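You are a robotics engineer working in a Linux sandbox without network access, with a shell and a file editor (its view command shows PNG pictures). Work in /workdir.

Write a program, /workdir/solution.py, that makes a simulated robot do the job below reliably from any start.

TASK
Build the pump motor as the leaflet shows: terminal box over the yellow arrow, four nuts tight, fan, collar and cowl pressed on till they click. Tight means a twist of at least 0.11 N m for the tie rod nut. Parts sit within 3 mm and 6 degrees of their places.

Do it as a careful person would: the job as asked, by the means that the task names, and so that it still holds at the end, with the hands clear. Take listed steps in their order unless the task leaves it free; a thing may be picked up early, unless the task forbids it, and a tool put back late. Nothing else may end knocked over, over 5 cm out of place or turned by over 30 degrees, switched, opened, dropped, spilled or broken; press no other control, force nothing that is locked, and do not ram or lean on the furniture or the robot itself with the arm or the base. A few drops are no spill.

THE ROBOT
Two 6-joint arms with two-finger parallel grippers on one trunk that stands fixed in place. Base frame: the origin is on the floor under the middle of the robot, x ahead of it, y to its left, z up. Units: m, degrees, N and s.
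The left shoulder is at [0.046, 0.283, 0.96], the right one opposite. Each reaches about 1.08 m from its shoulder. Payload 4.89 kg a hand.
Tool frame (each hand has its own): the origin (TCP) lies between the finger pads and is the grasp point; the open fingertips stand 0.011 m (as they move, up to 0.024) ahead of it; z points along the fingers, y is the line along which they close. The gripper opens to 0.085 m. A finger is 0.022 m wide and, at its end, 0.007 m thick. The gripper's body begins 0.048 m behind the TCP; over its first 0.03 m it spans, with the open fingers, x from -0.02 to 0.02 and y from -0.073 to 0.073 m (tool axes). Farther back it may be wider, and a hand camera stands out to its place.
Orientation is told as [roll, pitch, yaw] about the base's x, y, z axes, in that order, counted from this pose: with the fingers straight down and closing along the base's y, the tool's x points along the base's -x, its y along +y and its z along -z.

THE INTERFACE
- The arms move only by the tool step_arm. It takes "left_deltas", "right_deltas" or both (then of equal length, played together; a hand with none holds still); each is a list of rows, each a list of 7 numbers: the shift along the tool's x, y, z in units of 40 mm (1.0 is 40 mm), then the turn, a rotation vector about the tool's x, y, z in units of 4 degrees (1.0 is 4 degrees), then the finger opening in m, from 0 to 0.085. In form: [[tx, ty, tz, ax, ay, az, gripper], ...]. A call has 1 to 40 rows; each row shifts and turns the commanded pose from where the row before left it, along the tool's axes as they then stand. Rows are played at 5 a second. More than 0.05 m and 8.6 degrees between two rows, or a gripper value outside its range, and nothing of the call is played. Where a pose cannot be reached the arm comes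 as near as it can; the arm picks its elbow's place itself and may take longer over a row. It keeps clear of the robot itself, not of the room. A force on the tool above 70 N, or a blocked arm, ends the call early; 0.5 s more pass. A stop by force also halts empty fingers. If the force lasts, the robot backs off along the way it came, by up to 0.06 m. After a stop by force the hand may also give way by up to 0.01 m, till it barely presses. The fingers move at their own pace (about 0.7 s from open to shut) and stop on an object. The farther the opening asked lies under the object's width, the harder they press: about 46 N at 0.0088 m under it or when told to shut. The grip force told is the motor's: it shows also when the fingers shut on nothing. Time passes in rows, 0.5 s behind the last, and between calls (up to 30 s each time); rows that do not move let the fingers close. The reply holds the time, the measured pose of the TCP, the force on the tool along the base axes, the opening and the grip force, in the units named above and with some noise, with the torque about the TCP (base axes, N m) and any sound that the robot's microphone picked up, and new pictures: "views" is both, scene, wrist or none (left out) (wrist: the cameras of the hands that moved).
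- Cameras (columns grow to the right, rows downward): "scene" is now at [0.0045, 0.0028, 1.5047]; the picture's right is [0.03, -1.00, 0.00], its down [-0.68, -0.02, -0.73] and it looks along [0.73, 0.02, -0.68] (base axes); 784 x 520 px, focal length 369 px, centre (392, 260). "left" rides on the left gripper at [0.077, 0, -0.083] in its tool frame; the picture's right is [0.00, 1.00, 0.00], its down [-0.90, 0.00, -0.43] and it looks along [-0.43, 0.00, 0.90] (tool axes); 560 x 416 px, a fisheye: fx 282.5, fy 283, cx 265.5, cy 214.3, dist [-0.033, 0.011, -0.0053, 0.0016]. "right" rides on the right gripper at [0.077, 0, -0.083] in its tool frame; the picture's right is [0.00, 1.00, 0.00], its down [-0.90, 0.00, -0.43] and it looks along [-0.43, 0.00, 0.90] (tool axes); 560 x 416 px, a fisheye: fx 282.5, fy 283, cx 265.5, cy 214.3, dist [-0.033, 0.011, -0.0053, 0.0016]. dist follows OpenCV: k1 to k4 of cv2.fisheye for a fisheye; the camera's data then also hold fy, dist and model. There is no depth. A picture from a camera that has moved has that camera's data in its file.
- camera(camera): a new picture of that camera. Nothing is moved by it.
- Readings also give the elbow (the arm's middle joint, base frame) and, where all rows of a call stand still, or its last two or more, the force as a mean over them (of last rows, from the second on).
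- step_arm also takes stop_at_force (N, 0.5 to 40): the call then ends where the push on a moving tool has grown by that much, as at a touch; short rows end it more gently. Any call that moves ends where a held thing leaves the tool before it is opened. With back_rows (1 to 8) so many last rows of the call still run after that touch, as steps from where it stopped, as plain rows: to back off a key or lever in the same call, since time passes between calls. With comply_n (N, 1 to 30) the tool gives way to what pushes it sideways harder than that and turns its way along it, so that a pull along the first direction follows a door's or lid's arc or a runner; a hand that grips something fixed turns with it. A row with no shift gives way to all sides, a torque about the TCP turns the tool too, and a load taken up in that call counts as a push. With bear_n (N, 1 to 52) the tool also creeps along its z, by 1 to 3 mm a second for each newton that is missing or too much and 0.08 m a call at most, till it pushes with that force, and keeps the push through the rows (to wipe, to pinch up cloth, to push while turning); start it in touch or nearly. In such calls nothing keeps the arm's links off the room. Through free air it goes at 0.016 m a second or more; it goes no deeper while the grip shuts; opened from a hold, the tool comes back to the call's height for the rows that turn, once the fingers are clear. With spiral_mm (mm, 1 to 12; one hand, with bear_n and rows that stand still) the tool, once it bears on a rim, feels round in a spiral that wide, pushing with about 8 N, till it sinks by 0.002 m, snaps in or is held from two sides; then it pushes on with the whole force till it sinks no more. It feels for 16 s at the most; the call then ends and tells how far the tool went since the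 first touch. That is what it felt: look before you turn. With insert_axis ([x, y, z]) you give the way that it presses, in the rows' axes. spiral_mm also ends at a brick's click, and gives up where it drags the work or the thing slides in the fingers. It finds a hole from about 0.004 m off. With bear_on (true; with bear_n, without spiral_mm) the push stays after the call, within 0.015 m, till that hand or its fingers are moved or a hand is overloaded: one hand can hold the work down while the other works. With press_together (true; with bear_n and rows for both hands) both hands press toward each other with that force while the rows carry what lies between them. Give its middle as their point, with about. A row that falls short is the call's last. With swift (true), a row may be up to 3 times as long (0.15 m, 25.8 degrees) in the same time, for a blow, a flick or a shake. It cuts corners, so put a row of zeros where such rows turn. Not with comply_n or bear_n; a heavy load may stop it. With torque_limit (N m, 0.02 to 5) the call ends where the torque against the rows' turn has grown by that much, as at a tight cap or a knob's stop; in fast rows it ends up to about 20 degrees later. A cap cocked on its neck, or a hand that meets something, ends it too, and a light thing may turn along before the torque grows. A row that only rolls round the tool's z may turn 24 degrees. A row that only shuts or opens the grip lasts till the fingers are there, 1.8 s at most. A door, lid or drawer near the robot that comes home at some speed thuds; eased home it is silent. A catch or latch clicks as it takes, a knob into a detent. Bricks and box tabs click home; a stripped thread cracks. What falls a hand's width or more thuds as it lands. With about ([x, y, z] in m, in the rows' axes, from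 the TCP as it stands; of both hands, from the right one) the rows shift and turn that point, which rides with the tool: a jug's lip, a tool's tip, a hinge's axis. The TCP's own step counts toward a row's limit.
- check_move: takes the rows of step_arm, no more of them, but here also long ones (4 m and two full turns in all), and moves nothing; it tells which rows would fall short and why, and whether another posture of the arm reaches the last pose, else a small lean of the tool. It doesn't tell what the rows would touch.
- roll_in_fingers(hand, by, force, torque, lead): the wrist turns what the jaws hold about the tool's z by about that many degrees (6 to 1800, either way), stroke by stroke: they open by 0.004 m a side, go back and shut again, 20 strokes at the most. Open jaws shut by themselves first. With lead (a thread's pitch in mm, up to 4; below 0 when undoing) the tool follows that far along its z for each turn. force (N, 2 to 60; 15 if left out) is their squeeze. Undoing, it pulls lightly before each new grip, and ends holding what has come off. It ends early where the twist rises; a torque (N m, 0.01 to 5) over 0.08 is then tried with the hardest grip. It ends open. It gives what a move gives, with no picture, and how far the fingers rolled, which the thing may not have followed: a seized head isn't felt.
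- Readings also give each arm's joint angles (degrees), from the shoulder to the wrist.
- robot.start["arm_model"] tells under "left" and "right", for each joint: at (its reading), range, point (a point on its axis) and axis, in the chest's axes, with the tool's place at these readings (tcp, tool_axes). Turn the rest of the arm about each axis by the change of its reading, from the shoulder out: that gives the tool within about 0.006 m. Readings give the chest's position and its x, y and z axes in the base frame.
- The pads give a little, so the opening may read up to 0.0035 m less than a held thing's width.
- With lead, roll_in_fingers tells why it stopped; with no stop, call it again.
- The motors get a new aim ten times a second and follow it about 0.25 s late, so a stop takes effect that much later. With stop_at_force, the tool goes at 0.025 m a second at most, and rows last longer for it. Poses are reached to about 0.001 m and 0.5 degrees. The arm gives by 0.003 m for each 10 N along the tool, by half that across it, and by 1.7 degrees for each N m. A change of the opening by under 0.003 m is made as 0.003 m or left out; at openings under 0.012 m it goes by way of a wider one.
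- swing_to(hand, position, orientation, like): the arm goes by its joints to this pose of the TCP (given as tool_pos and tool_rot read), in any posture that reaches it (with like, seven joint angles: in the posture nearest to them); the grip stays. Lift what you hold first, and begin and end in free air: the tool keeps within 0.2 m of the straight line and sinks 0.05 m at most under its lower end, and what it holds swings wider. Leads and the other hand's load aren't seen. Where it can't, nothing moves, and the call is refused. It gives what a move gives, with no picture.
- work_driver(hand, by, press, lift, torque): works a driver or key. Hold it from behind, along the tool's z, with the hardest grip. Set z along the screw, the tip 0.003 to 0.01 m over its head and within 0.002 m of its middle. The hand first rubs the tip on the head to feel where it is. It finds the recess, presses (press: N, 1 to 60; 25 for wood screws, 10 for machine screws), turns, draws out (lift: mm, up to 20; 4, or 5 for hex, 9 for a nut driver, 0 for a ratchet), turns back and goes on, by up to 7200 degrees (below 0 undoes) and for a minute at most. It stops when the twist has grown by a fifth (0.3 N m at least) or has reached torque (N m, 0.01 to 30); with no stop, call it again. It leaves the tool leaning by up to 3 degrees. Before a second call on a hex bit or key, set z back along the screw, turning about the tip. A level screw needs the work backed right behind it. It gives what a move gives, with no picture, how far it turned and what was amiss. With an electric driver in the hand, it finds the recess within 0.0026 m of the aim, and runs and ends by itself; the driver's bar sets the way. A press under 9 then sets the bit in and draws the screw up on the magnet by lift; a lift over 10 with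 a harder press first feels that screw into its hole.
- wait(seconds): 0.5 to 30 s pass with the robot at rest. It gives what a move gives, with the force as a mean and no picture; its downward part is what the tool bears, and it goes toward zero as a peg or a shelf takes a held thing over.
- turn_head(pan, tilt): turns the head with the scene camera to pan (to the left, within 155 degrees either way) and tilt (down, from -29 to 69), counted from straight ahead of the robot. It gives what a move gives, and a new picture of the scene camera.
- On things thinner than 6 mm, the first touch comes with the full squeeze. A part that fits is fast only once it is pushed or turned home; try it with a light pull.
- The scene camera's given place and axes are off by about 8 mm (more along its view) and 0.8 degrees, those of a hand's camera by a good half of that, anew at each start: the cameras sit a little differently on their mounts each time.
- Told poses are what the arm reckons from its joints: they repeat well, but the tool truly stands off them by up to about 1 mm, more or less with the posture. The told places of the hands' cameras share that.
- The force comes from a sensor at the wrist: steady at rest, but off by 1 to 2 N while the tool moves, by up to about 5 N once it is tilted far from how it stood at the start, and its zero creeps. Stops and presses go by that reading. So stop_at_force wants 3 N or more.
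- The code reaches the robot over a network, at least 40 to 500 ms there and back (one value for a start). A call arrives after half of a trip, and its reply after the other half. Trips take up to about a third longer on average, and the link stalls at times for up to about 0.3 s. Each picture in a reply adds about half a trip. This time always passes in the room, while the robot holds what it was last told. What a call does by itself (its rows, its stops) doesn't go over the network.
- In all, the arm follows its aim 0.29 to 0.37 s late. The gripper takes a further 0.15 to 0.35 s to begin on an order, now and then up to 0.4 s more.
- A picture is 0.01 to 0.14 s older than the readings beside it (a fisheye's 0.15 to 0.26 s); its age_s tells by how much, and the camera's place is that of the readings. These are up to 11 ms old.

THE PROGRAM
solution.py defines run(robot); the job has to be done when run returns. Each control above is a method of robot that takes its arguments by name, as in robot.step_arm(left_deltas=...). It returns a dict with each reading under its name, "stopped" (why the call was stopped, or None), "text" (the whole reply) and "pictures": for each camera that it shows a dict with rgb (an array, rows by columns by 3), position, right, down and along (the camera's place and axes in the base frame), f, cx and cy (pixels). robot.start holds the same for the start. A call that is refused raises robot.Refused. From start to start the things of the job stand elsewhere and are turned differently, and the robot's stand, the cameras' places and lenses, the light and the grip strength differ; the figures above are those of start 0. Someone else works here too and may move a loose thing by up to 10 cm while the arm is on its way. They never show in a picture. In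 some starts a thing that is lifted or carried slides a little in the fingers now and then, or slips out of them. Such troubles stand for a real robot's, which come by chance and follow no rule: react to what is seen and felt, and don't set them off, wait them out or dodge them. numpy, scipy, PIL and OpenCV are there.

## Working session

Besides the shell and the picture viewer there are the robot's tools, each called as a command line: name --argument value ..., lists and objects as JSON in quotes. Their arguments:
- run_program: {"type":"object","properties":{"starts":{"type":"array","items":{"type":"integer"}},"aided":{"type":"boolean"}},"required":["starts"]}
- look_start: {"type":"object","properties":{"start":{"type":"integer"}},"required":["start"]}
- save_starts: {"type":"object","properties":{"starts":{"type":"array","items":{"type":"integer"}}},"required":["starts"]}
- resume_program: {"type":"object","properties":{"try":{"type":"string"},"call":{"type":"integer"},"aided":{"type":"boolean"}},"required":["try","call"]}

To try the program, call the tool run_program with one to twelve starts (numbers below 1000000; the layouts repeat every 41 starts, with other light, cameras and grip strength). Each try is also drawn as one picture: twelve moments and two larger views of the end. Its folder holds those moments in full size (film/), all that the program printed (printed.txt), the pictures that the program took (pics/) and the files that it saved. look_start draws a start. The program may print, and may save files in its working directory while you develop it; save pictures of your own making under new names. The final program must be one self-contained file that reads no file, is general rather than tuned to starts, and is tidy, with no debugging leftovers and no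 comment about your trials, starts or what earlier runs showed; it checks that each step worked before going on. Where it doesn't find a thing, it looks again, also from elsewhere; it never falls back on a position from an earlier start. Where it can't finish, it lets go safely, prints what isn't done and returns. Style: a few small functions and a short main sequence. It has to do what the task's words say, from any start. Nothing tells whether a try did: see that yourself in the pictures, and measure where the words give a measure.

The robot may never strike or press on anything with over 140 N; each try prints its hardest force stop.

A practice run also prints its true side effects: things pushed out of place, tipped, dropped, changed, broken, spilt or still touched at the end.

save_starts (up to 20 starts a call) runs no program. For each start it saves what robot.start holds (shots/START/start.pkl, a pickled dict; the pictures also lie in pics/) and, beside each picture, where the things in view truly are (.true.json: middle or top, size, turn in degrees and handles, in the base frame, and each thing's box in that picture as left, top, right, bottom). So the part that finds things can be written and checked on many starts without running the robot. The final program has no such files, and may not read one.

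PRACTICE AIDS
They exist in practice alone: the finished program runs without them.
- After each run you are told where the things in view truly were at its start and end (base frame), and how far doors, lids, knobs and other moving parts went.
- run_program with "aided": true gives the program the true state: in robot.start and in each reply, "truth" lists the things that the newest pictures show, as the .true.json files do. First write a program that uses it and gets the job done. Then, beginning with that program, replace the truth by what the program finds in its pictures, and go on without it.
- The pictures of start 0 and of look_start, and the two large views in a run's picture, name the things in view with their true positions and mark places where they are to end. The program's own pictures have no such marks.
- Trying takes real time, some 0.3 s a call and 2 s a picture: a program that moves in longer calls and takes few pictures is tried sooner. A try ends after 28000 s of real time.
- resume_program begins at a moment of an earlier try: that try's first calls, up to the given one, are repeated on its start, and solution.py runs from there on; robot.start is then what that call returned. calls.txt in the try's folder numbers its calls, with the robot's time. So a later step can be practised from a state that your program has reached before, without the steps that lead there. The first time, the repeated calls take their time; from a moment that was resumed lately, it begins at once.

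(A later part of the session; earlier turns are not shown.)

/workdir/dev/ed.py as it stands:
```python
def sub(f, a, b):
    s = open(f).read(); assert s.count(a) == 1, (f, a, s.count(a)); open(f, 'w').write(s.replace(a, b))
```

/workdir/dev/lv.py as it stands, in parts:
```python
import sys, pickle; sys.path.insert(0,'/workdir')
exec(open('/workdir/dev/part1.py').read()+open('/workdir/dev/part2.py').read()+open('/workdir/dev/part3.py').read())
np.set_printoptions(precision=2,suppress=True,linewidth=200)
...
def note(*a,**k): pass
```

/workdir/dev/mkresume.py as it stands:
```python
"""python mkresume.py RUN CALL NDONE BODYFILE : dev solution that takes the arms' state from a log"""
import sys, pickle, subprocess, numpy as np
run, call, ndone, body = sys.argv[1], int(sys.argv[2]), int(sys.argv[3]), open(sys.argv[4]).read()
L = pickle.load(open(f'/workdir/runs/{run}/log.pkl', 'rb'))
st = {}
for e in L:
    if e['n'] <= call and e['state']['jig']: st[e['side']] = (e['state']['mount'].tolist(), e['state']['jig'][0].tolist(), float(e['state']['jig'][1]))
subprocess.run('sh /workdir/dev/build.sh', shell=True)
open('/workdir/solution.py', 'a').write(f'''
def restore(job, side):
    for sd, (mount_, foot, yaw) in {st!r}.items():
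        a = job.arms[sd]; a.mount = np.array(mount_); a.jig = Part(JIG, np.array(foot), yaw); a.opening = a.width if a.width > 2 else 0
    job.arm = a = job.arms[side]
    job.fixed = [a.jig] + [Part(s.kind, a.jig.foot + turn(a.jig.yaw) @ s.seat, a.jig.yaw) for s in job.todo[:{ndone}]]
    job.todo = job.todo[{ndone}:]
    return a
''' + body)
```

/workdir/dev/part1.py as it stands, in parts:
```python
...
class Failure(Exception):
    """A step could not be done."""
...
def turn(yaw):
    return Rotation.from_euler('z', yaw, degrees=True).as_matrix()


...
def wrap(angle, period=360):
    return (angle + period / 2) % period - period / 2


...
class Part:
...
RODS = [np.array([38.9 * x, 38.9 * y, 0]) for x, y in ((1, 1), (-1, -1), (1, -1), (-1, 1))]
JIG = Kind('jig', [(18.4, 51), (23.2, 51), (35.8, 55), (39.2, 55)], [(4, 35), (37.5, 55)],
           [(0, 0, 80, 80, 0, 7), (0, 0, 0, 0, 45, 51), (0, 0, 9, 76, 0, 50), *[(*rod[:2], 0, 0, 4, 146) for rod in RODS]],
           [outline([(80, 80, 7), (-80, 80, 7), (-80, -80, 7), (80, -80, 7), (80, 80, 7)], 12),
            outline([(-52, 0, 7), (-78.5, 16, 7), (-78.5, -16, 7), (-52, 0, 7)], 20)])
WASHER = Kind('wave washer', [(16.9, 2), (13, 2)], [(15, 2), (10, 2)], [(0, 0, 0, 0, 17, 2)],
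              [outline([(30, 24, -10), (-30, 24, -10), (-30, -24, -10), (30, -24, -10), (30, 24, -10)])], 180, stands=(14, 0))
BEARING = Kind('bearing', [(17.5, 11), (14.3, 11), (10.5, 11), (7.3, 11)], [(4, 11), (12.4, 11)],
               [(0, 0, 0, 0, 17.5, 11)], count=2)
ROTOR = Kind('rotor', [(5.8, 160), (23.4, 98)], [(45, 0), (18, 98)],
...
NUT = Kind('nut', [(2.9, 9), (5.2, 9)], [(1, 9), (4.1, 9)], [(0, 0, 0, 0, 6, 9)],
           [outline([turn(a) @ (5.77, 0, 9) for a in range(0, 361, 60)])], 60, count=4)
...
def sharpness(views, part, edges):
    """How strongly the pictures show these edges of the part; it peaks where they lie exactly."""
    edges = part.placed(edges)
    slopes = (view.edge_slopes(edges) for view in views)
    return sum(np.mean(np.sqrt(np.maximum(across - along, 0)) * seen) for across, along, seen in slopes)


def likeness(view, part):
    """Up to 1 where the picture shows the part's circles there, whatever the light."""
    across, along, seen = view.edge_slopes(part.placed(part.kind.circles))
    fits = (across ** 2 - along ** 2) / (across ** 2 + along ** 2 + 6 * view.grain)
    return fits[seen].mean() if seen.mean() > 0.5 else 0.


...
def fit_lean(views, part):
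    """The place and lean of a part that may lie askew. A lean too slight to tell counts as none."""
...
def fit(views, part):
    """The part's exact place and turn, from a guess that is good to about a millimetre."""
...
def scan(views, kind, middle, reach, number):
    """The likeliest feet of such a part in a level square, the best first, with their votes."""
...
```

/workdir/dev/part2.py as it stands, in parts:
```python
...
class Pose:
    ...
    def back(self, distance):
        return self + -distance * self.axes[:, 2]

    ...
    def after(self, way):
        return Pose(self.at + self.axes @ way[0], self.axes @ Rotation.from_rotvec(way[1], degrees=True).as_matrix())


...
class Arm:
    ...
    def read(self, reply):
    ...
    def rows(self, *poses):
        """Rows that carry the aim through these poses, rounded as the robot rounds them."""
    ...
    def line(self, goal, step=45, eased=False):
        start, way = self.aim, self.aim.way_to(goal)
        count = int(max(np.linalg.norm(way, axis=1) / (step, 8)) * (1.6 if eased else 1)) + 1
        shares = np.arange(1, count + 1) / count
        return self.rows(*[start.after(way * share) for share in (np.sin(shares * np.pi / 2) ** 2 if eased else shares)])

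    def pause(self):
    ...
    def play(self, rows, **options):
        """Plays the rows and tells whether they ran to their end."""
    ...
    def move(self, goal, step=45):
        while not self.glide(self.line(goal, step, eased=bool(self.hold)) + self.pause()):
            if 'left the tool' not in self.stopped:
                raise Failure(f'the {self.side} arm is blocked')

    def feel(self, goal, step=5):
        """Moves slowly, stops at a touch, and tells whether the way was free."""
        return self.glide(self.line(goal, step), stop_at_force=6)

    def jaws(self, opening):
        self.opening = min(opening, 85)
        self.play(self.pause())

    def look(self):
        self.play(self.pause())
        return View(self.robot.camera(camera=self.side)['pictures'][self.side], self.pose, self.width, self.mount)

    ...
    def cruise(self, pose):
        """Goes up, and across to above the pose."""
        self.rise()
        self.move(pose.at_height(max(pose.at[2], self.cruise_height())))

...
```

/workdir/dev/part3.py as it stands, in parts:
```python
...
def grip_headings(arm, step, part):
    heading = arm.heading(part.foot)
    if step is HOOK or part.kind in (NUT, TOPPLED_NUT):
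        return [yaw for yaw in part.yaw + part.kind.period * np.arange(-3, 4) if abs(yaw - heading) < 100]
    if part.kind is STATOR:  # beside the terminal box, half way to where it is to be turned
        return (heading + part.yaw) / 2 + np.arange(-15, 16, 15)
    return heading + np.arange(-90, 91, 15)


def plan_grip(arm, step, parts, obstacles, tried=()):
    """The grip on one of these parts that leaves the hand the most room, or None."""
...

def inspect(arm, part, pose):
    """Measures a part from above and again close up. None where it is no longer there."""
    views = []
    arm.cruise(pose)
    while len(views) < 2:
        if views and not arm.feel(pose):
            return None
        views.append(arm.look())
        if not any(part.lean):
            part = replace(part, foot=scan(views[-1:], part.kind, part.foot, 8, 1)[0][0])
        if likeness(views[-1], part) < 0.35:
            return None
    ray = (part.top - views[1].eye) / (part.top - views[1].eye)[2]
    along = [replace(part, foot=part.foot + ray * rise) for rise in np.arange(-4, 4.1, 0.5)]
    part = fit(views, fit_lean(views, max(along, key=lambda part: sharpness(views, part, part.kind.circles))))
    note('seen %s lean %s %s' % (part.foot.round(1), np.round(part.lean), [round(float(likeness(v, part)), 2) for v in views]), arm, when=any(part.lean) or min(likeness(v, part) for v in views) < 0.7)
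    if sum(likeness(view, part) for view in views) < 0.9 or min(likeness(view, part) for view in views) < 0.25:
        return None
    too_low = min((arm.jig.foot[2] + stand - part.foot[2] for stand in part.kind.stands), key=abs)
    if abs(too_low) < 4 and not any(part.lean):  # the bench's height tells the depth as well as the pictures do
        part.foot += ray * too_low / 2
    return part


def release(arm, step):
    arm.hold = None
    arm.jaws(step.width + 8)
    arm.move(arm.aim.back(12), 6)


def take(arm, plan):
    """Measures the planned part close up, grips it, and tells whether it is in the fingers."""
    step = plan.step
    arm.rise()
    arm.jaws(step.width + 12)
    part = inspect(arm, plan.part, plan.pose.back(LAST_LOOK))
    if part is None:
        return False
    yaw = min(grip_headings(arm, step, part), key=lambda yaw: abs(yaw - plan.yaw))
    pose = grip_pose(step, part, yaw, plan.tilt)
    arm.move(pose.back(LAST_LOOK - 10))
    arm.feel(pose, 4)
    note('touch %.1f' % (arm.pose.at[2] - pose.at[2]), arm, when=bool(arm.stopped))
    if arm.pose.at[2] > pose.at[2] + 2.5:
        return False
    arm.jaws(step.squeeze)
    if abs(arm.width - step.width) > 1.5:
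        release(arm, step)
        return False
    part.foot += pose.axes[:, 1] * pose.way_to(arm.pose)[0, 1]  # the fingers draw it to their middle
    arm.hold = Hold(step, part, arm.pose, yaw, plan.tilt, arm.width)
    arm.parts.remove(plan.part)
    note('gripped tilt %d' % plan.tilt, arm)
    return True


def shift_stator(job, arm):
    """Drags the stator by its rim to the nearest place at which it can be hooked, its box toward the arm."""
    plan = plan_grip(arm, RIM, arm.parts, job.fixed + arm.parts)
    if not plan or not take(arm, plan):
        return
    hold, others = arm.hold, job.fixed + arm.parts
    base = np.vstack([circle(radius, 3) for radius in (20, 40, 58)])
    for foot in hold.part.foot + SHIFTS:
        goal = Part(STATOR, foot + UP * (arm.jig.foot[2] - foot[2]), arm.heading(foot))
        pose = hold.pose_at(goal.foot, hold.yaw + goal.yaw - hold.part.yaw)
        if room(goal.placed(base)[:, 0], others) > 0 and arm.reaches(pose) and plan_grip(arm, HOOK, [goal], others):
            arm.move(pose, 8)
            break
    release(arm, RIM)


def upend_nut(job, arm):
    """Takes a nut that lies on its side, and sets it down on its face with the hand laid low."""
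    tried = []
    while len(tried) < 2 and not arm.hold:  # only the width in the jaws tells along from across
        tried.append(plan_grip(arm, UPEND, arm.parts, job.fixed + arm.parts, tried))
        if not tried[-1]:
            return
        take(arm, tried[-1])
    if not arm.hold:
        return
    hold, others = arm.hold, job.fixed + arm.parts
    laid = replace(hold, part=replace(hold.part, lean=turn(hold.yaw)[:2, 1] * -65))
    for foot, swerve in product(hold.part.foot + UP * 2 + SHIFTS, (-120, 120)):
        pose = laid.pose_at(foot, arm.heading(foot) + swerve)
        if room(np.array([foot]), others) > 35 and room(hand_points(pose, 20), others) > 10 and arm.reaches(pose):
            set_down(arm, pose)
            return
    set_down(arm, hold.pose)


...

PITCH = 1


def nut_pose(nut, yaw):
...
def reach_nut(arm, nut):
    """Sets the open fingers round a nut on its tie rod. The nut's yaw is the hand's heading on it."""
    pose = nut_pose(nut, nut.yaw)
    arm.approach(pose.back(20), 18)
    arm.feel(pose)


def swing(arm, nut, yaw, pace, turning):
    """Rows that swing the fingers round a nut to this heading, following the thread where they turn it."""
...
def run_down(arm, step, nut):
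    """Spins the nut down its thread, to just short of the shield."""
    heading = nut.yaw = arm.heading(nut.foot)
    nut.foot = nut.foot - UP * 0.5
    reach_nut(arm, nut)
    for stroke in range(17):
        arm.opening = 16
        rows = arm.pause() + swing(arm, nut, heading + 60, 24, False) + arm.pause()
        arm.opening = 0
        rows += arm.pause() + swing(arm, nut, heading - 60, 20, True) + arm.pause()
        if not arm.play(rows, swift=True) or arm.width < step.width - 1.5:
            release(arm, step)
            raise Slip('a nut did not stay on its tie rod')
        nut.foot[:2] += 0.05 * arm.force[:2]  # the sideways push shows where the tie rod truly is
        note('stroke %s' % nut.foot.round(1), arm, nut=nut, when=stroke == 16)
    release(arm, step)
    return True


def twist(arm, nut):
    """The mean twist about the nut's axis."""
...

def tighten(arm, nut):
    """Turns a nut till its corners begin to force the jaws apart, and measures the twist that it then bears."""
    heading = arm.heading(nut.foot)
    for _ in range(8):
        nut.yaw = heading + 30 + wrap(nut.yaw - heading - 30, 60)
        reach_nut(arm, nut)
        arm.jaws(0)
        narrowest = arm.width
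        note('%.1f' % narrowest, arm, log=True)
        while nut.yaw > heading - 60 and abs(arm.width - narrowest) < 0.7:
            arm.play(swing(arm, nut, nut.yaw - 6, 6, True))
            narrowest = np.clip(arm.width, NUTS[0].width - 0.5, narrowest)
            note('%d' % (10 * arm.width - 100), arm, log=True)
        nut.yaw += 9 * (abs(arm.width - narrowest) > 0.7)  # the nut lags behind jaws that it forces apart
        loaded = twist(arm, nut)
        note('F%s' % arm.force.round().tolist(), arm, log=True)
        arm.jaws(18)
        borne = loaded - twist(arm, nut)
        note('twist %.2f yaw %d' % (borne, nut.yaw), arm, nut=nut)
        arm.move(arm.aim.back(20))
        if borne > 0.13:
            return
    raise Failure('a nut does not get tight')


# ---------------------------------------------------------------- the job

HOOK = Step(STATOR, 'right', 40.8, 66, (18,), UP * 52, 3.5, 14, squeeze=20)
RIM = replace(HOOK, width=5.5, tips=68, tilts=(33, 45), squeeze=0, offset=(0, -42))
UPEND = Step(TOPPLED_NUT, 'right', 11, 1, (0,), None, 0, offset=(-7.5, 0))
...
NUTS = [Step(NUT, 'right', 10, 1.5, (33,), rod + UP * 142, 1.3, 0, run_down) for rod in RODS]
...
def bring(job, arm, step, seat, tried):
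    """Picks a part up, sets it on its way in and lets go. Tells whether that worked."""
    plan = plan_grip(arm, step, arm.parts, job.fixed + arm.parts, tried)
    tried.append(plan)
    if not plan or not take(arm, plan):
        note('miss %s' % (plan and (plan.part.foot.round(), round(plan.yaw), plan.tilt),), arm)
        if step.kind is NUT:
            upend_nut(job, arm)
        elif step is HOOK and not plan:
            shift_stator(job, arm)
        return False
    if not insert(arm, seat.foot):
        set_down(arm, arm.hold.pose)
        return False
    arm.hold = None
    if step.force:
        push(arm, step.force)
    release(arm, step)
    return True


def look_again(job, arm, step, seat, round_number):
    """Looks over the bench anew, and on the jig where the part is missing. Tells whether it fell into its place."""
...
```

```bash
cd /workdir/dev; python - <<'E'
from ed import sub
f='part3.py'
sub(f, """        return (heading + part.yaw) / 2 + np.arange(-15, 16, 15)
    return heading + np.arange(-90, 91, 15)
""", """        return [(heading + part.yaw) / 2 + swerve for swerve in (-15, 0, 15)]
    return [heading + swerve for swerve in range(-90, 91, 15)]
""")
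s=open(f).read()
a=s.index('def inspect('); b=s.index('def release(')
s=s[:a]+'''def glimpse(arm, part):
    """A new picture, and the part where that shows it."""
    view = arm.look()
    return view, part if any(part.lean) else replace(part, foot=scan([view], part.kind, part.foot, 8, 1)[0][0])


def inspect(arm, part, pose):
    """Measures a part from above and again close up. None where it is no longer there."""
    arm.cruise(pose)
    far, part = glimpse(arm, part)
    if likeness(far, part) < 0.35 or not arm.feel(pose):
        return None
    near, part = glimpse(arm, part)
    views, ray = [far, near], (part.top - near.eye) / (part.top - near.eye)[2]
    along = [replace(part, foot=part.foot + ray * rise) for rise in np.arange(-4, 4.1, 0.5)]
    part = fit(views, fit_lean(views, max(along, key=lambda part: sharpness(views, part, part.kind.circles))))
    worse, better = sorted(likeness(view, part) for view in views)
    note('seen %s lean %s %.2f %.2f' % (part.foot.round(1), np.round(part.lean), worse, better), arm, when=any(part.lean) or worse < 0.7)
    if worse < 0.3 or worse + better < 0.9:
        return None
    too_low = min((arm.jig.foot[2] + stand - part.foot[2] for stand in part.kind.stands), key=abs)
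    if abs(too_low) < 4 and not any(part.lean):  # the bench's height tells the depth as well as the pictures do
        part.foot += ray * too_low / 2
    return part


'''+s[b:]
a=s.index('def shift_stator('); b=s.index('    hold, others = arm.hold, job.fixed + arm.parts\n    base')
s=s[:a]+'''def pick(job, arm, step, tried):
    """Plans a grip, notes it among those tried, and tells whether it has taken the part."""
    tried.append(plan_grip(arm, step, arm.parts, job.fixed + arm.parts, tried))
    return tried[-1] is not None and take(arm, tried[-1])


def shift_stator(job, arm):
    """Drags the stator by its rim to the nearest place at which it can be hooked, its box toward the arm."""
    if not pick(job, arm, RIM, []):
        return
'''+s[b:]
open(f,'w').write(s)
sub(f, """    while len(tried) < 2 and not arm.hold:  # only the width in the jaws tells along from across
        tried.append(plan_grip(arm, UPEND, arm.parts, job.fixed + arm.parts, tried))
        if not tried[-1]:
            return
        take(arm, tried[-1])
    if not arm.hold:
        return
""", """    if not any(pick(job, arm, UPEND, tried) for _ in range(2)):  # only the width in the jaws tells along from across
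        return
""")
sub(f, """    plan = plan_grip(arm, step, arm.parts, job.fixed + arm.parts, tried)
    tried.append(plan)
    if not plan or not take(arm, plan):
        note('miss %s' % (plan and (plan.part.foot.round(), round(plan.yaw), plan.tilt),), arm)
        if step.kind is NUT:
            upend_nut(job, arm)
        elif step is HOOK and not plan:
""", """    if not pick(job, arm, step, tried):
        note('miss %s' % (tried[-1] and (tried[-1].part.foot.round(), round(tried[-1].yaw), tried[-1].tilt),), arm)
        if step.kind is NUT:
            upend_nut(job, arm)
        elif step is HOOK and tried[-1] is None:
""")
sub(f, """    if part is None:
        return False
    yaw = min(""", """    if part is None or not grip_headings(arm, step, part):
        return False
    yaw = min(""")
sub(f, "PITCH = 1\n", "PITCH = 1\nSTROKES = 17  # of a third of a turn each, from a tie rod's tip to just short of the shield\n")
sub(f, '''    """Spins the nut down its thread, to just short of the shield."""''', '''    """Spins the nut down its thread."""''')
sub(f, "    for stroke in range(17):", "    for _ in range(STROKES):")
sub(f, """        note('stroke %s' % nut.foot.round(1), arm, nut=nut, when=stroke == 16)
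    release(arm, step)""", """    note('stroke %s' % nut.foot.round(1), arm, nut=nut)
    release(arm, step)""")
s=open(f).read()
a=s.index('def tighten('); b=s.index('# ---------------------------------------------------------------- the job')
s=s[:a]+'''def turn_home(arm, nut, last):
    """Turns the gripped nut, to this heading at most. Tells whether its corners began to force the jaws apart."""
    narrowest, flats = arm.width, NUTS[0].width
    note('%.1f' % narrowest, arm, log=True)
    while nut.yaw > last and arm.width > flats - 1.5:
        arm.play(swing(arm, nut, nut.yaw - 6, 6, True))
        narrowest = min(narrowest, arm.width)
        note('%d' % round(10 * arm.width - 100), arm, log=True)
        if arm.width > max(narrowest + 0.25, flats + 0.65):
            nut.yaw += 9  # the nut lags behind the jaws by now
            return True
    return False


def tighten(arm, nut):
    """Turns a nut till it stands fast, and measures the twist that it then bears."""
    heading = arm.heading(nut.foot)
    for _ in range(10):
        nut.yaw = heading + 30 + wrap(nut.yaw - heading - 30, 60)
        reach_nut(arm, nut)
        arm.jaws(0)
        fast = turn_home(arm, nut, heading - 60)
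        loaded = twist(arm, nut)
        arm.jaws(18)
        borne = loaded - twist(arm, nut)
        note('twist %.2f %s yaw %d' % (borne, fast, nut.yaw), arm, nut=nut)
        arm.move(arm.aim.back(20))
        if fast and borne > TIGHT:
            return
    raise Failure('a nut does not get tight')


'''+s[b:]
s=s.replace("PITCH = 1\n","PITCH = 1\nTIGHT = 0.13  # N m: what the task asks for, and a margin for the sensor's noise\n")
open(f,'w').write(s)
E
cat > body.py <<'E'
def build(job):
    a = restore(job, 'right', )
    step = NUTS[1]
    seat = Part(NUT, a.jig.foot + turn(a.jig.yaw) @ step.seat, a.jig.yaw)
    run_down(a, step, seat)
    tighten(a, seat); tighten(a, seat)
    a.look()
    note('end', a, nut=seat)
E
python mkresume.py 050_start36 433 8 body.py; cd ..; python -c "import solution"
```

```text
(no output)
```

resume_program --try "050_start36" --call 433 --aided true

```text
start 36: the program ran to its end; ended at 1041 s after 198 calls; force stops 0; side effects: none; picture: runs/052_start36/film.png
truly, at the start (base frame, m): wave washer middle [0.73, 0.37, 0.755], turned -90.0 degrees; orange-sealed bearing middle [0.801, 0.263, 0.745], turned -106.0 degrees; orange-sealed bearing middle [0.724, 0.249, 0.745], turned -81.0 degrees; motor rotor middle [0.87, 0.24, 0.825], turned -90.0 degrees; upright stator housing middle [0.872, -0.09, 0.778], turned -108.0 degrees; rear end shield middle [0.838, 0.375, 0.749], turned -99.0 degrees; tie rod nut middle [0.756, 0.001, 0.745], turned -119.0 degrees; tie rod nut middle [0.703, -0.137, 0.745], turned -102.0 degrees; tie rod nut middle [0.815, -0.222, 0.745], turned -58.0 degrees; tie rod nut middle [0.618, -0.223, 0.745], turned -54.0 degrees; cooling fan middle [0.904, -0.309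, 0.751], turned -96.0 degrees; fan collar middle [0.85, -0.236, 0.744], turned -93.0 degrees; fan cowl middle [1.029, -0.302, 0.765], turned -75.0 degrees; nut driver middle [0.648, -0.05, 0.755], turned -82.0 degrees
truly, at the end (base frame, m): wave washer middle [0.85, 0.039, 0.783], turned -84.0 degrees; orange-sealed bearing middle [0.85, 0.04, 0.878], turned -128.0 degrees; orange-sealed bearing middle [0.85, 0.04, 0.789], turned 115.0 degrees; motor rotor middle [0.85, 0.04, 0.838], turned -72.0 degrees; upright stator housing middle [0.838, 0.04, 0.83], turned -90.0 degrees; rear end shield middle [0.85, 0.039, 0.881], turned -90.0 degrees; tie rod nut middle [0.756, 0.001, 0.745], turned -119.0 degrees; tie rod nut middle [0.811, 0.001, 0.88], turned 47.0 degrees; tie rod nut middle [0.815, -0.222, 0.745], turned -58.0 degrees; tie rod nut middle [0.887, 0.078, 0.897], turned -29.0 degrees; cooling fan middle [0.904, -0.309, 0.751], turned -96.0 degrees; fan collar middle [0.85, -0.236, 0.744], turned -93.0 degrees; fan cowl middle [1.029, -0.302, 0.765], turned -75.0 degrees; nut driver middle [0.648, -0.05, 0.755], turned -82.0 degrees
Done: the motor is built.
```

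```bash
cd /workdir; cat runs/052_start36/notes.txt | cut -c1-200; grep -n "bearin\|rear e\|stator\|rotor" runs/050_start36/notes.txt | cut -c1-150 | tail -32
```

```text
20 828 stroke [8.11e+02 6.00e-01 8.77e+02] true (811 1 876) d (0.0 0.4 -1.0) y149 t180   w9.9 F(0 -1 1)
46 857 twist 0.00 False yaw -36 true (811 1 876) d (0.0 0.4 -0.8) y84 t180 9.9 -1 -1 -1 -1 -1 -1 -1 -1 -1 -1 -1  w17.9 F(-2 -0 1)
82 902 twist 0.07 False yaw -36 true (811 1 876) d (0.0 0.4 -0.5) y-36 t180 9.9 -1 -1 -1 -1 -1 -1 -1 -1 -1 -1 -1 -1 -1 -1 -1 -1 -1 -1 -1 -1  w17.9 F(-1 -0 1)
118 944 twist 0.00 False yaw -36 true (811 1 875) d (0.0 0.4 -1.1) y-156 t180 9.9 -1 -1 -1 -1 -1 -1 -1 -1 -1 -1 -1 -1 -1 -1 -1 -1 -1 -1 -1 -1  w17.9 F(-1 -1 1)
154 986 twist 0.04 False yaw -36 true (811 1 875) d (0.0 0.4 -0.8) y85 t180 9.9 -1 -1 -1 -1 -1 -1 -1 -1 -1 -1 -1 -1 -1 -1 -1 -1 -1 -1 -1 -1  w17.9 F(-2 0 0)
178 1017 twist 0.27 True yaw 44 true (811 1 875) d (0.0 0.4 -0.7) y47 t180 9.9 -1 -1 -1 -1 -1 -1 4 9  w18.5 F(1 0 1)
193 1034 twist 0.25 True yaw 47 true (811 1 875) d (0.0 0.4 -0.7) y47 t180 10.4 9  w18.5 F(0 -0 1)
196 1036 end true (811 1 875) d (0.0 0.4 -0.7) y47 t180   w18.5 F(1 1 0)
8:98 164 gripped tilt 0 bearin true (723 248 740) d (-0.1 -0.6 0.8) y-81 t0  w34.8 F(-0 0 0)
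9:101 171 INJECT 0.2 bearin true (749 207 935) d (0.3 0.3 1.0) y-79 t0  w34.8 F(0 1 -1)
11:102 172   MOVED bearin (14.1 35.0 195.4) t180 at (748 207 960) ['mount', 'bring', 'insert', 'carry', 'jaws']
12:103 174 SLIP bearin true (742 243 740) d (-6.7 36.2 -193.9) y99 t180  w0.0 F(0 1 -0)
14:127 213 gripped tilt 0 bearin true (742 243 740) d (0.3 0.2 0.7) y99 t180  w34.8 F(0 0 1)
15:133 232 lowered bearin true (850 40 790) d (-0.2 0.6 0.4) y114 t180 togo (0.2 -0.2 5.9) w34.8 F(0 0 1)
16:136 236 pushed False bearin true (850 40 790) d (-0.2 0.6 0.5) y114 t180 togo (0.0 0.0 -0.1) w34.8 F(-4 2 16)
17:154 265 pushed False bearin true (850 40 784) d (1.1 0.7 -9.5) y115 t180 togo (0.0 -0.1 -5.1) w12.5 F(-10 3 42)
18:155 267 pressed bearin true (850 40 784) d (1.3 0.3 -10.7) y115 t180 togo (-0.4 0.1 1.4) w14.3 F(0 0 -1)
19:167 282 gripped tilt 0 rotor true (870 240 745) d (1.0 0.2 0.5) y-90 t0  w11.7 F(-0 0 -0)
20:174 300 lowered rotor true (851 40 759) d (0.6 0.2 1.0) y-77 t0 togo (-0.1 0.2 0.3) w11.7 F(-0 0 -7)
21:177 303 pushed False rotor true (851 40 758) d (0.2 0.2 0.7) y-77 t0 togo (-0.3 0.1 -0.5) w11.7 F(-1 1 10)
22:193 329 gripped tilt 18 stator true (883 -94 740) d (-1.5 1.6 -0.1) y-109 t0  w40.8 F(1 -0 4)
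23:199 348 lowered stator true (848 40 792) d (-1.7 0.6 -1.6) y-90 t1 togo (-0.1 -0.3 0.1) w40.3 F(0 -0 -12)
24:201 350 pushed False stator true (848 40 791) d (-1.7 0.4 -1.6) y-90 t1 togo (-0.4 0.2 -1.1) w40.3 F(-3 -0 2)
25:217 379 gripped tilt 0 bearin true (800 263 740) d (-0.1 -0.0 0.5) y-106 t1  w34.8 F(-0 0 -0)
26:219 383 INJECT -100 bearin true (800 264 860) d (0.3 0.1 0.4) y-106 t1  w34.8 F(0 1 -2)
28:220 384   MOVED bearin (-0.9 0.3 120.4) t0 at (800 264 884) ['mount', 'bring', 'insert', 'carry', 'jaws']
29:221 386 SLIP bearin true (800 264 740) d (0.3 0.1 -119.6) y-109 t0  w0.0 F(-0 1 -1)
31:246 427 gripped tilt 0 bearin true (800 263 740) d (-0.2 0.2 0.4) y-109 t0  w34.8 F(-0 1 2)
32:252 442 lowered bearin true (851 40 866) d (0.4 0.1 0.3) y-128 t0 togo (0.6 0.3 -0.1) w34.8 F(0 1 -0)
33:256 446 pushed False bearin true (851 40 866) d (-0.0 0.2 0.7) y-128 t0 togo (0.7 0.1 -0.5) w34.8 F(-2 2 19)
34:271 471 gripped tilt 0 rear e true (838 375 740) d (0.1 -0.3 0.2) y-99 t0  w45.5 F(-0 1 0)
35:273 475 INJECT -100 rear e true (838 375 860) d (0.3 -0.1 0.6) y-99 t0  w45.5 F(-0 -0 -3)
37:274 477   MOVED rear e (0.2 0.6 119.9) t0 at (838 375 890) ['mount', 'bring', 'insert', 'carry', 'jaws']
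38:275 479 SLIP rear e true (838 375 740) d (0.3 -0.1 -119.4) y-100 t0  w0.0 F(0 0 -1)
40:300 516 gripped tilt 0 rear e true (838 375 740) d (0.2 0.1 0.2) y-100 t0  w46.0 F(-0 0 0)
41:306 532 lowered rear e true (850 40 870) d (0.1 0.6 0.1) y-90 t0 togo (-0.1 -0.1 6.1) w46.0 F(0 0 0)
42:310 536 pushed False rear e true (851 39 868) d (0.4 -0.4 0.3) y-90 t0 togo (0.5 0.0 -2.2) w46.0 F(-2 2 15)
43:328 561 pushed False rear e true (851 39 864) d (0.2 0.1 -12.5) y-90 t1 togo (0.3 -0.7 -3.2) w22.1 F(-7 2 45)
45:330 564 pressed rear e true (851 40 864) d (0.4 -0.2 -12.7) y-90 t1 togo (0.2 0.6 1.2) w24.4 F(-0 1 -0)
```

View /workdir/runs/052_start36/film.png

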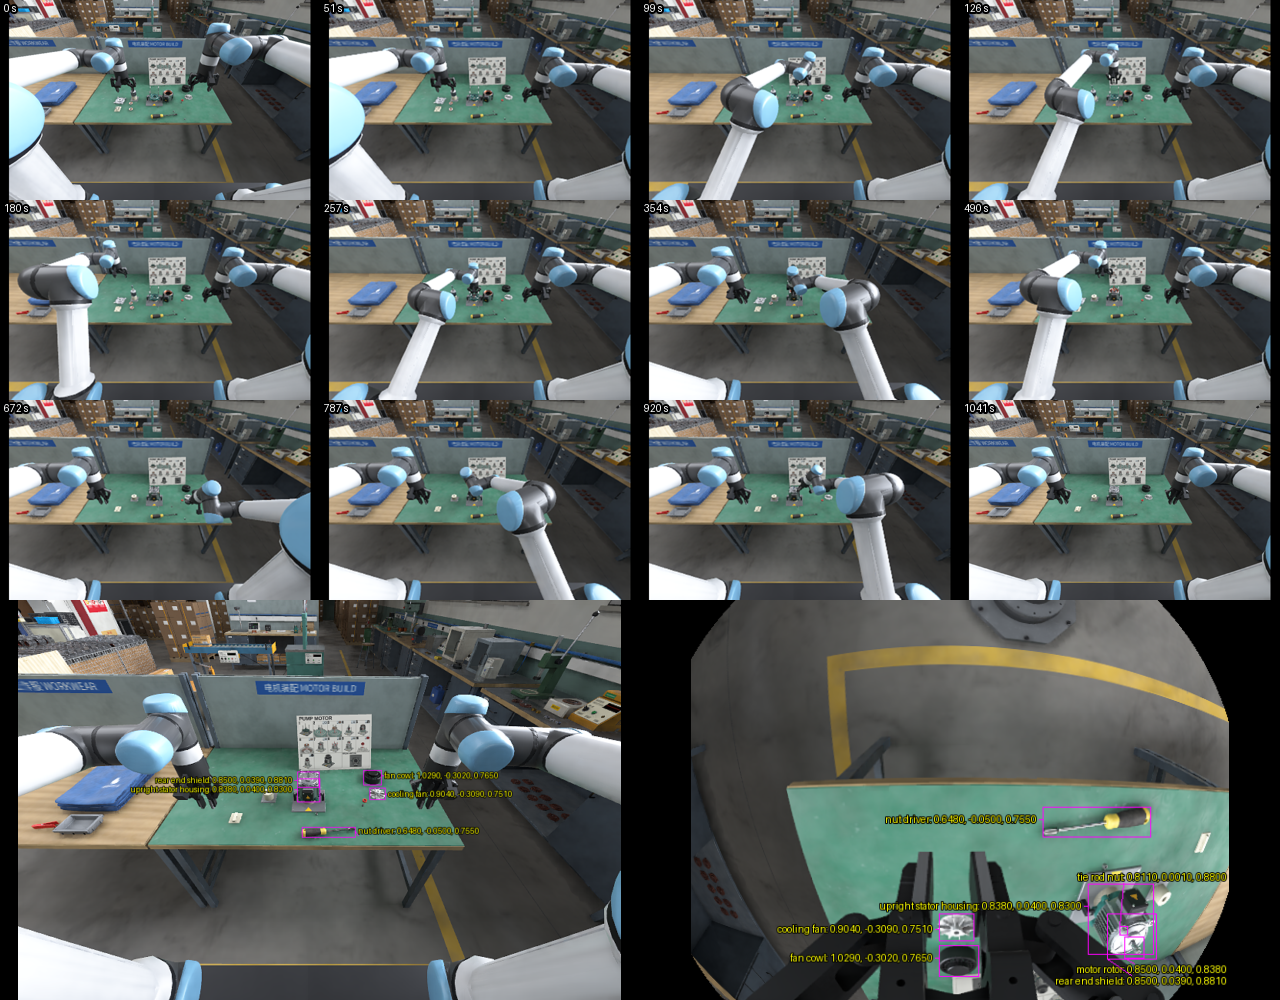

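```bash
cd /workdir; cat > dev/final.sh <<'E'
cd /workdir; cat dev/part1.py dev/part2.py dev/part3.py | grep -v '^ *note(' > solution.py; python -c "import solution"; awk 'length > 120 {print FILENAME": "FNR": "length}' solution.py; wc -l solution.py; grep -n "note\b\|note(" solution.py
E
sh dev/final.sh; python -m pyflakes solution.py 2>&1 | head; sed -n '/^# -* gripping/,$p' solution.py | sed -n '75,470p'
```

```text
solution.py: 86: 123
solution.py: 90: 126
solution.py: 328: 121
996 solution.py
python3.13: No module named pyflakes
        others = [other for other in obstacles if other is not part]
        for rank, tilt in enumerate(step.tilts):
            for yaw in grip_headings(arm, step, part):
                pose = grip_pose(step, part, yaw, tilt)
                clear = min(room(hand_points(pose.back(back), step.width + 12), others) for back in (0, LAST_LOOK))
                misses = sum(np.linalg.norm(part.foot - old.part.foot) < 15 and abs(yaw - old.yaw) < 25
                             for old in tried if old and old.tilt == tilt)
                merit = min(clear, 15) - abs(yaw - arm.heading(part.foot)) / 20 - 5 * rank - 8 * misses
                if clear > -2:
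                    plans.append((merit, Hold(step, part, pose, yaw, tilt)))
    return next((plan for _, plan in sorted(plans, key=lambda plan: -plan[0]) if arm.reaches(plan.pose)), None)


def glimpse(arm, part):
    """A new picture, and the part where that shows it."""
    view = arm.look()
    return view, part if any(part.lean) else replace(part, foot=scan([view], part.kind, part.foot, 8, 1)[0][0])


def inspect(arm, part, pose):
    """Measures a part from above and again close up. None where it is no longer there."""
    arm.cruise(pose)
    far, part = glimpse(arm, part)
    if likeness(far, part) < 0.35 or not arm.feel(pose):
        return None
    near, part = glimpse(arm, part)
    views, ray = [far, near], (part.top - near.eye) / (part.top - near.eye)[2]
    along = [replace(part, foot=part.foot + ray * rise) for rise in np.arange(-4, 4.1, 0.5)]
    part = fit(views, fit_lean(views, max(along, key=lambda part: sharpness(views, part, part.kind.circles))))
    worse, better = sorted(likeness(view, part) for view in views)
    if worse < 0.3 or worse + better < 0.9:
        return None
    too_low = min((arm.jig.foot[2] + stand - part.foot[2] for stand in part.kind.stands), key=abs)
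    if abs(too_low) < 4 and not any(part.lean):  # the bench's height tells the depth as well as the pictures do
        part.foot += ray * too_low / 2
    return part


def release(arm, step):
    arm.hold = None
    arm.jaws(step.width + 8)
    arm.move(arm.aim.back(12), 6)


def take(arm, plan):
    """Measures the planned part close up, grips it, and tells whether it is in the fingers."""
    step = plan.step
    arm.rise()
    arm.jaws(step.width + 12)
    part = inspect(arm, plan.part, plan.pose.back(LAST_LOOK))
    if part is None or not grip_headings(arm, step, part):
        return False
    yaw = min(grip_headings(arm, step, part), key=lambda yaw: abs(yaw - plan.yaw))
    pose = grip_pose(step, part, yaw, plan.tilt)
    arm.move(pose.back(LAST_LOOK - 10))
    arm.feel(pose, 4)
    if arm.pose.at[2] > pose.at[2] + 2.5:
        return False
    arm.jaws(step.squeeze)
    if abs(arm.width - step.width) > 1.5:
        release(arm, step)
        return False
    part.foot += pose.axes[:, 1] * pose.way_to(arm.pose)[0, 1]  # the fingers draw it to their middle
    arm.hold = Hold(step, part, arm.pose, yaw, plan.tilt, arm.width)
    arm.parts.remove(plan.part)
    return True


def pick(job, arm, step, tried):
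    """Plans a grip, notes it among those tried, and tells whether it has taken the part."""
    tried.append(plan_grip(arm, step, arm.parts, job.fixed + arm.parts, tried))
    return tried[-1] is not None and take(arm, tried[-1])


def shift_stator(job, arm):
    """Drags the stator by its rim to the nearest place at which it can be hooked, its box toward the arm."""
    if not pick(job, arm, RIM, []):
        return
    hold, others = arm.hold, job.fixed + arm.parts
    base = np.vstack([circle(radius, 3) for radius in (20, 40, 58)])
    for foot in hold.part.foot + SHIFTS:
        goal = Part(STATOR, foot + UP * (arm.jig.foot[2] - foot[2]), arm.heading(foot))
        pose = hold.pose_at(goal.foot, hold.yaw + goal.yaw - hold.part.yaw)
        if room(goal.placed(base)[:, 0], others) > 0 and arm.reaches(pose) and plan_grip(arm, HOOK, [goal], others):
            arm.move(pose, 8)
            break
    release(arm, RIM)


def upend_nut(job, arm):
    """Takes a nut that lies on its side, and sets it down on its face with the hand laid low."""
    tried = []
    if not any(pick(job, arm, UPEND, tried) for _ in range(2)):  # only the width in the jaws tells along from across
        return
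    hold, others = arm.hold, job.fixed + arm.parts
    laid = replace(hold, part=replace(hold.part, lean=turn(hold.yaw)[:2, 1] * -65))
    for foot, swerve in product(hold.part.foot + UP * 2 + SHIFTS, (-120, 120)):
        pose = laid.pose_at(foot, arm.heading(foot) + swerve)
        if room(np.array([foot]), others) > 35 and room(hand_points(pose, 20), others) > 10 and arm.reaches(pose):
            set_down(arm, pose)
            return
    set_down(arm, hold.pose)


def carry(arm, goal):
    """Brings the held part to above the goal."""
    arm.move(arm.aim + UP * 20, 10)
    if arm.hold.step.kind is not ROTOR:
        arm.cruise(goal)
        return
    height = arm.jig.foot[2] + 67 + arm.hold.hang  # too long to lift over the tie rods, it passes between two of them
    gates = [arm.jig.foot + turn(arm.jig.yaw + angle)[:, 0] * 125 for angle in (0, 90, 180, 270)]
    gate = min(gates, key=lambda gate: np.linalg.norm(gate - arm.hold.part.foot))
    arm.move(arm.aim.at_height(height), 15)
    if np.linalg.norm((goal.at - arm.aim.at)[:2]) > 50:
        arm.move(Pose(gate, goal.axes).at_height(height), 20)
    if not arm.feel(goal.at_height(height)):
        raise Failure('the rotor does not pass between the tie rods')


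def set_down(arm, pose):
    step = arm.hold.step
    carry(arm, pose)
    arm.feel(pose, 3)
    release(arm, step)


# ---------------------------------------------------------------- fitting

SEARCH = [np.zeros(3)] + [turn(angle + 30 * (size > 2))[:, 0] * size
                          for size in (1.1, 2.2) for angle in (0, 180, 60, 240, 120, 300)]
KEYED = (STATOR, SHIELD)  # the terminal box goes over the arrow, the ears over the tie rods


def placing_heading(arm, foot):
    hold, heading = arm.hold, arm.heading(foot)
    if hold.step.kind in KEYED:
        return heading + wrap(hold.yaw - hold.part.yaw + arm.jig.yaw - heading, hold.step.kind.period)
    return arm.jig.yaw if arm.side == 'left' else heading


def insert(arm, foot):
    """Lowers the held part toward its seat, feeling round for the way in where it catches."""
    yaw = placing_heading(arm, foot)
    goal = arm.hold.pose_at(foot, yaw)
    carry(arm, goal)
    for offset in SEARCH:
        spot = goal + turn(yaw) @ offset
        arm.move(spot.at_height(arm.aim.at[2]))
        if arm.aim.at[2] < goal.at[2] + 14 or arm.feel(spot + UP * 10, 4):
            arm.feel(spot, 1.5)
        if arm.pose.at[2] < goal.at[2] + arm.hold.step.slack:
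            return True
        arm.move(arm.pose + UP * 4)
    return False


def push(arm, force):
    """Presses straight down till this force is reached or something clicks, and eases off."""
    start, rest = arm.aim, arm.force[2]
    for _ in range(20):
        if arm.force[2] - rest > force or arm.clicked:
            break
        arm.play(arm.line(arm.aim + UP * -3) + arm.pause())
    arm.move(start.at_height(arm.pose.at[2] + 0.5), 8)


def press_top(arm, step, part):
    """Presses on the part with the fingertips, and tells by their height whether it is home."""
    tips = replace(step, width=24 if step.width > 40 else 14, tips=step.kind.top[2])
    goal = grip_pose(tips, part, *((arm.jig.yaw, 0) if arm.side == 'left' else (arm.heading(part.foot), 25)))
    arm.cruise(goal + UP * 20)
    arm.approach(goal + UP * 10, tips.width)
    arm.feel(goal + UP * -2, 2)
    push(arm, 40 if arm.side == 'left' else 55)
    return arm.pose.at[2] < goal.at[2] + 2


def click_on(arm, step, part):
    if not arm.clicked:
        press_top(arm, step, part)
    return arm.clicked


def look_in(arm, step, part):
    """Looks whether the washer lies on the floor of its pocket."""
    floor = part.foot - UP * 10.5
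    for back in (35, 95):
        arm.approach(grip_pose(step, part, arm.jig.yaw, 0).back(back), step.width + 8)
        view = arm.look()
        seen = Part(WASHER, scan([view], WASHER, floor, 2, 1)[0][0])
        if recognised(view, seen):
            return True
    return False


# ---------------------------------------------------------------- nuts

PITCH = 1
TIGHT = 0.13  # N m: what the task asks for, and a margin for the sensor's noise
STROKES = 17  # of a third of a turn each, from a tie rod's tip to just short of the shield


def nut_pose(nut, yaw):
    return grip_pose(replace(NUTS[0], tips=2), nut, yaw, NUTS[0].tilts[0])


def reach_nut(arm, nut):
    """Sets the open fingers round a nut on its tie rod. The nut's yaw is the hand's heading on it."""
    pose = nut_pose(nut, nut.yaw)
    arm.approach(pose.back(20), 18)
    arm.feel(pose)


def swing(arm, nut, yaw, pace, turning):
    """Rows that swing the fingers round a nut to this heading, following the thread where they turn it."""
    rows, count = [], int(np.ceil(abs(yaw - nut.yaw) / pace - 0.01))
    for step in np.diff(np.linspace(nut.yaw, yaw, count + 1)):
        nut.yaw += step
        nut.foot = nut.foot + UP * turning * PITCH * step / 360
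        rows += arm.rows(nut_pose(nut, nut.yaw))
    return rows


def run_down(arm, step, nut):
    """Spins the nut down its thread."""
    heading = nut.yaw = arm.heading(nut.foot)
    nut.foot = nut.foot - UP * 0.5
    reach_nut(arm, nut)
    for _ in range(STROKES):
        arm.opening = 16
        rows = arm.pause() + swing(arm, nut, heading + 60, 24, False) + arm.pause()
        arm.opening = 0
        rows += arm.pause() + swing(arm, nut, heading - 60, 20, True) + arm.pause()
        if not arm.play(rows, swift=True) or arm.width < step.width - 1.5:
            release(arm, step)
            raise Slip('a nut did not stay on its tie rod')
        nut.foot[:2] += 0.05 * arm.force[:2]  # the sideways push shows where the tie rod truly is
    release(arm, step)
    return True


def twist(arm, nut):
    """The mean twist about the nut's axis."""
    readings = []
    for _ in range(4):
        arm.read(arm.robot.wait(seconds=0.5))
        readings.append(arm.torque[2] + np.cross(arm.pose.at - nut.foot, arm.force)[2] / 1000)
    return np.mean(readings)


def turn_home(arm, nut, last):
    """Turns the gripped nut, to this heading at most. Tells whether its corners began to force the jaws apart."""
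    narrowest, flats = arm.width, NUTS[0].width
    while nut.yaw > last and arm.width > flats - 1.5:
        arm.play(swing(arm, nut, nut.yaw - 6, 6, True))
        narrowest = min(narrowest, arm.width)
        if arm.width > max(narrowest + 0.25, flats + 0.65):
            nut.yaw += 9  # the nut lags behind the jaws by now
            return True
    return False


def tighten(arm, nut):
    """Turns a nut till it stands fast, and measures the twist that it then bears."""
    heading = arm.heading(nut.foot)
    for _ in range(10):
        nut.yaw = heading + 30 + wrap(nut.yaw - heading - 30, 60)
        reach_nut(arm, nut)
        arm.jaws(0)
        fast = turn_home(arm, nut, heading - 60)
        loaded = twist(arm, nut)
        arm.jaws(18)
        borne = loaded - twist(arm, nut)
        arm.move(arm.aim.back(20))
        if fast and borne > TIGHT:
            return
    raise Failure('a nut does not get tight')


# ---------------------------------------------------------------- the job

HOOK = Step(STATOR, 'right', 40.8, 66, (18,), UP * 52, 3.5, 14, squeeze=20)
RIM = replace(HOOK, width=5.5, tips=68, tilts=(33, 45), squeeze=0, offset=(0, -42))
UPEND = Step(TOPPLED_NUT, 'right', 11, 1, (0,), None, 0, offset=(-7.5, 0))
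CORE = [Step(WASHER, 'left', 34, -1, (0,), UP * 52.5, 4, 0, look_in, squeeze=32),
        Step(BEARING, 'left', 35, 3, (0,), UP * 44, 6.5, 14, press_top),
        Step(ROTOR, 'left', 12, 132, (0,), UP * 18, 6, 14),
        HOOK,
        Step(BEARING, 'left', 35, 1, (0, 15), UP * 126, 5, 14),
        Step(SHIELD, 'left', 45.7, 9, (0, 10, 20), UP * 124, 7.5, 14, press_top)]
NUTS = [Step(NUT, 'right', 10, 1.5, (33,), rod + UP * 142, 1.3, 0, run_down) for rod in RODS]
TOP = [Step(FAN, 'right', 24, 12, (25,), UP * 146, 5, 42, click_on),
       Step(COLLAR, 'right', 22, 1.5, (25,), UP * 168.5, 4, 42, click_on),
       Step(COWL, 'right', 52, 35, (30, 38), UP * 133, 6, 42, click_on)]


class Job:
    """The two arms, the one at work, the steps still to do and what stands fixed on the bench."""

    def __init__(self, robot):
        self.arms = {side: Arm(robot, side) for side in ('left', 'right')}
        self.arm, self.todo, self.fixed = self.arms['right'], CORE + NUTS + TOP, []

    def use(self, side):
        """The arm of this side, with the other one out of its way."""
        if self.arm.side != side:
            self.arm.park()
            self.arm = self.arms[side]
        return self.arm


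def look_round(job):
    for side in ('right', 'left'):
        arm = job.use(side)
        views = find_jig(arm)
        job.fixed = [arm.jig]
        survey(job, arm, views)
        job.fixed += [replace(part, kind=STANDS[part.kind]) for part in arm.parts if part.kind in STANDS]


def bring(job, arm, step, seat, tried):
    """Picks a part up, sets it on its way in and lets go. Tells whether that worked."""
    if not pick(job, arm, step, tried):
        if step.kind is NUT:
            upend_nut(job, arm)
        elif step is HOOK and tried[-1] is None:
            shift_stator(job, arm)
        return False
    if not insert(arm, seat.foot):
        set_down(arm, arm.hold.pose)
        return False
    arm.hold = None
    if step.force:
        push(arm, step.force)
    release(arm, step)
    return True


def look_again(job, arm, step, seat, round_number):
    """Looks over the bench anew, and on the jig where the part is missing. Tells whether it fell into its place."""
    survey(job, arm, tour(arm, round_number))
    if sum(part.kind.name == step.kind.name for part in arm.parts) >= sum(todo.kind is step.kind for todo in job.todo):
        return False
    fallen = seat if step.kind is WASHER else find_fallen(arm, seat)  # the washer's own step looks for it there
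    if not fallen:
        return False
    off = fallen.foot - seat.foot
    turned = step.kind in KEYED and abs(wrap(fallen.yaw - seat.yaw, step.kind.period)) > 3
    if np.hypot(*off[:2]) < 2.5 and off[2] < step.slack and np.hypot(*fallen.lean) < 4 and not turned:
        return True
    arm.parts = [fallen] + [part for part in arm.parts if part.kind is not step.kind]
    return False


def mount(job, step):
    """Fits a part. One that is not where it was, gets away or does not go in is looked for and taken up anew."""
    arm, tried = job.use(step.side), []
    for attempt in range(8):
        seat, arm.clicked = Part(step.kind, arm.jig.foot + turn(arm.jig.yaw) @ step.seat, arm.jig.yaw), False
        try:
            placed = attempt and look_again(job, arm, step, seat, attempt - 1) or bring(job, arm, step, seat, tried)
            if placed and (not step.finish or step.finish(arm, step, seat)):
                job.fixed.append(seat)
                job.todo.remove(step)
                return seat
        except Slip as slip:
            print(f'Looking again: {slip}.')
    raise Failure(f'the {step.kind.name} could not be fitted')


def build(job):
    look_round(job)
    for step in CORE:
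        mount(job, step)
    nuts = [mount(job, step) for step in NUTS]
    for nut in nuts + nuts:  # crosswise, and all once more
        tighten(job.arm, nut)
    for step in TOP:
        mount(job, step)


def run(robot):
    job = Job(robot)
    try:
        build(job)
        print('Done: the motor is built.')
    except (Failure, robot.Refused) as trouble:
        print(f'Not done: {trouble}. Still to fit:', ', '.join(step.kind.name for step in job.todo))
    try:
        if job.arm.hold:
            set_down(job.arm, job.arm.hold.pose)
        job.arm.park()
    except (Failure, robot.Refused) as trouble:
        print(f'The hand could not be taken clear: {trouble}.')
```

```bash
cd /workdir/dev; python - <<'E'
from ed import sub
sub('part1.py', """           [(0, 0, 80, 80, 0, 7), (0, 0, 0, 0, 45, 51), (0, 0, 9, 76, 0, 50), *[(*rod[:2], 0, 0, 4, 146) for rod in RODS]],
""", """           [(0, 0, 80, 80, 0, 7), (0, 0, 0, 0, 45, 51), (0, 0, 9, 76, 0, 50),
            *[(*rod[:2], 0, 0, 4, 146) for rod in RODS]],
""")
sub('part1.py', """(30, 24, -10)])], 180, stands=(14, 0))
""", """(30, 24, -10)])],
              180, stands=(14, 0))
""")
sub('part2.py', """        return self.rows(*[start.after(way * share) for share in (np.sin(shares * np.pi / 2) ** 2 if eased else shares)])
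""", """        if eased:
            shares = np.sin(shares * np.pi / 2) ** 2
        return self.rows(*[start.after(way * share) for share in shares])
""")
sub('part3.py', """            placed = attempt and look_again(job, arm, step, seat, attempt - 1) or bring(job, arm, step, seat, tried)
            if placed and (not step.finish or step.finish(arm, step, seat)):
""", """            fell_in = attempt > 0 and look_again(job, arm, step, seat, attempt - 1)
            if (fell_in or bring(job, arm, step, seat, tried)) and (not step.finish or step.finish(arm, step, seat)):
""")
E
sh final.sh; cp ../solution.py v4/solution_a.py
```

```text
1000 solution.py
```

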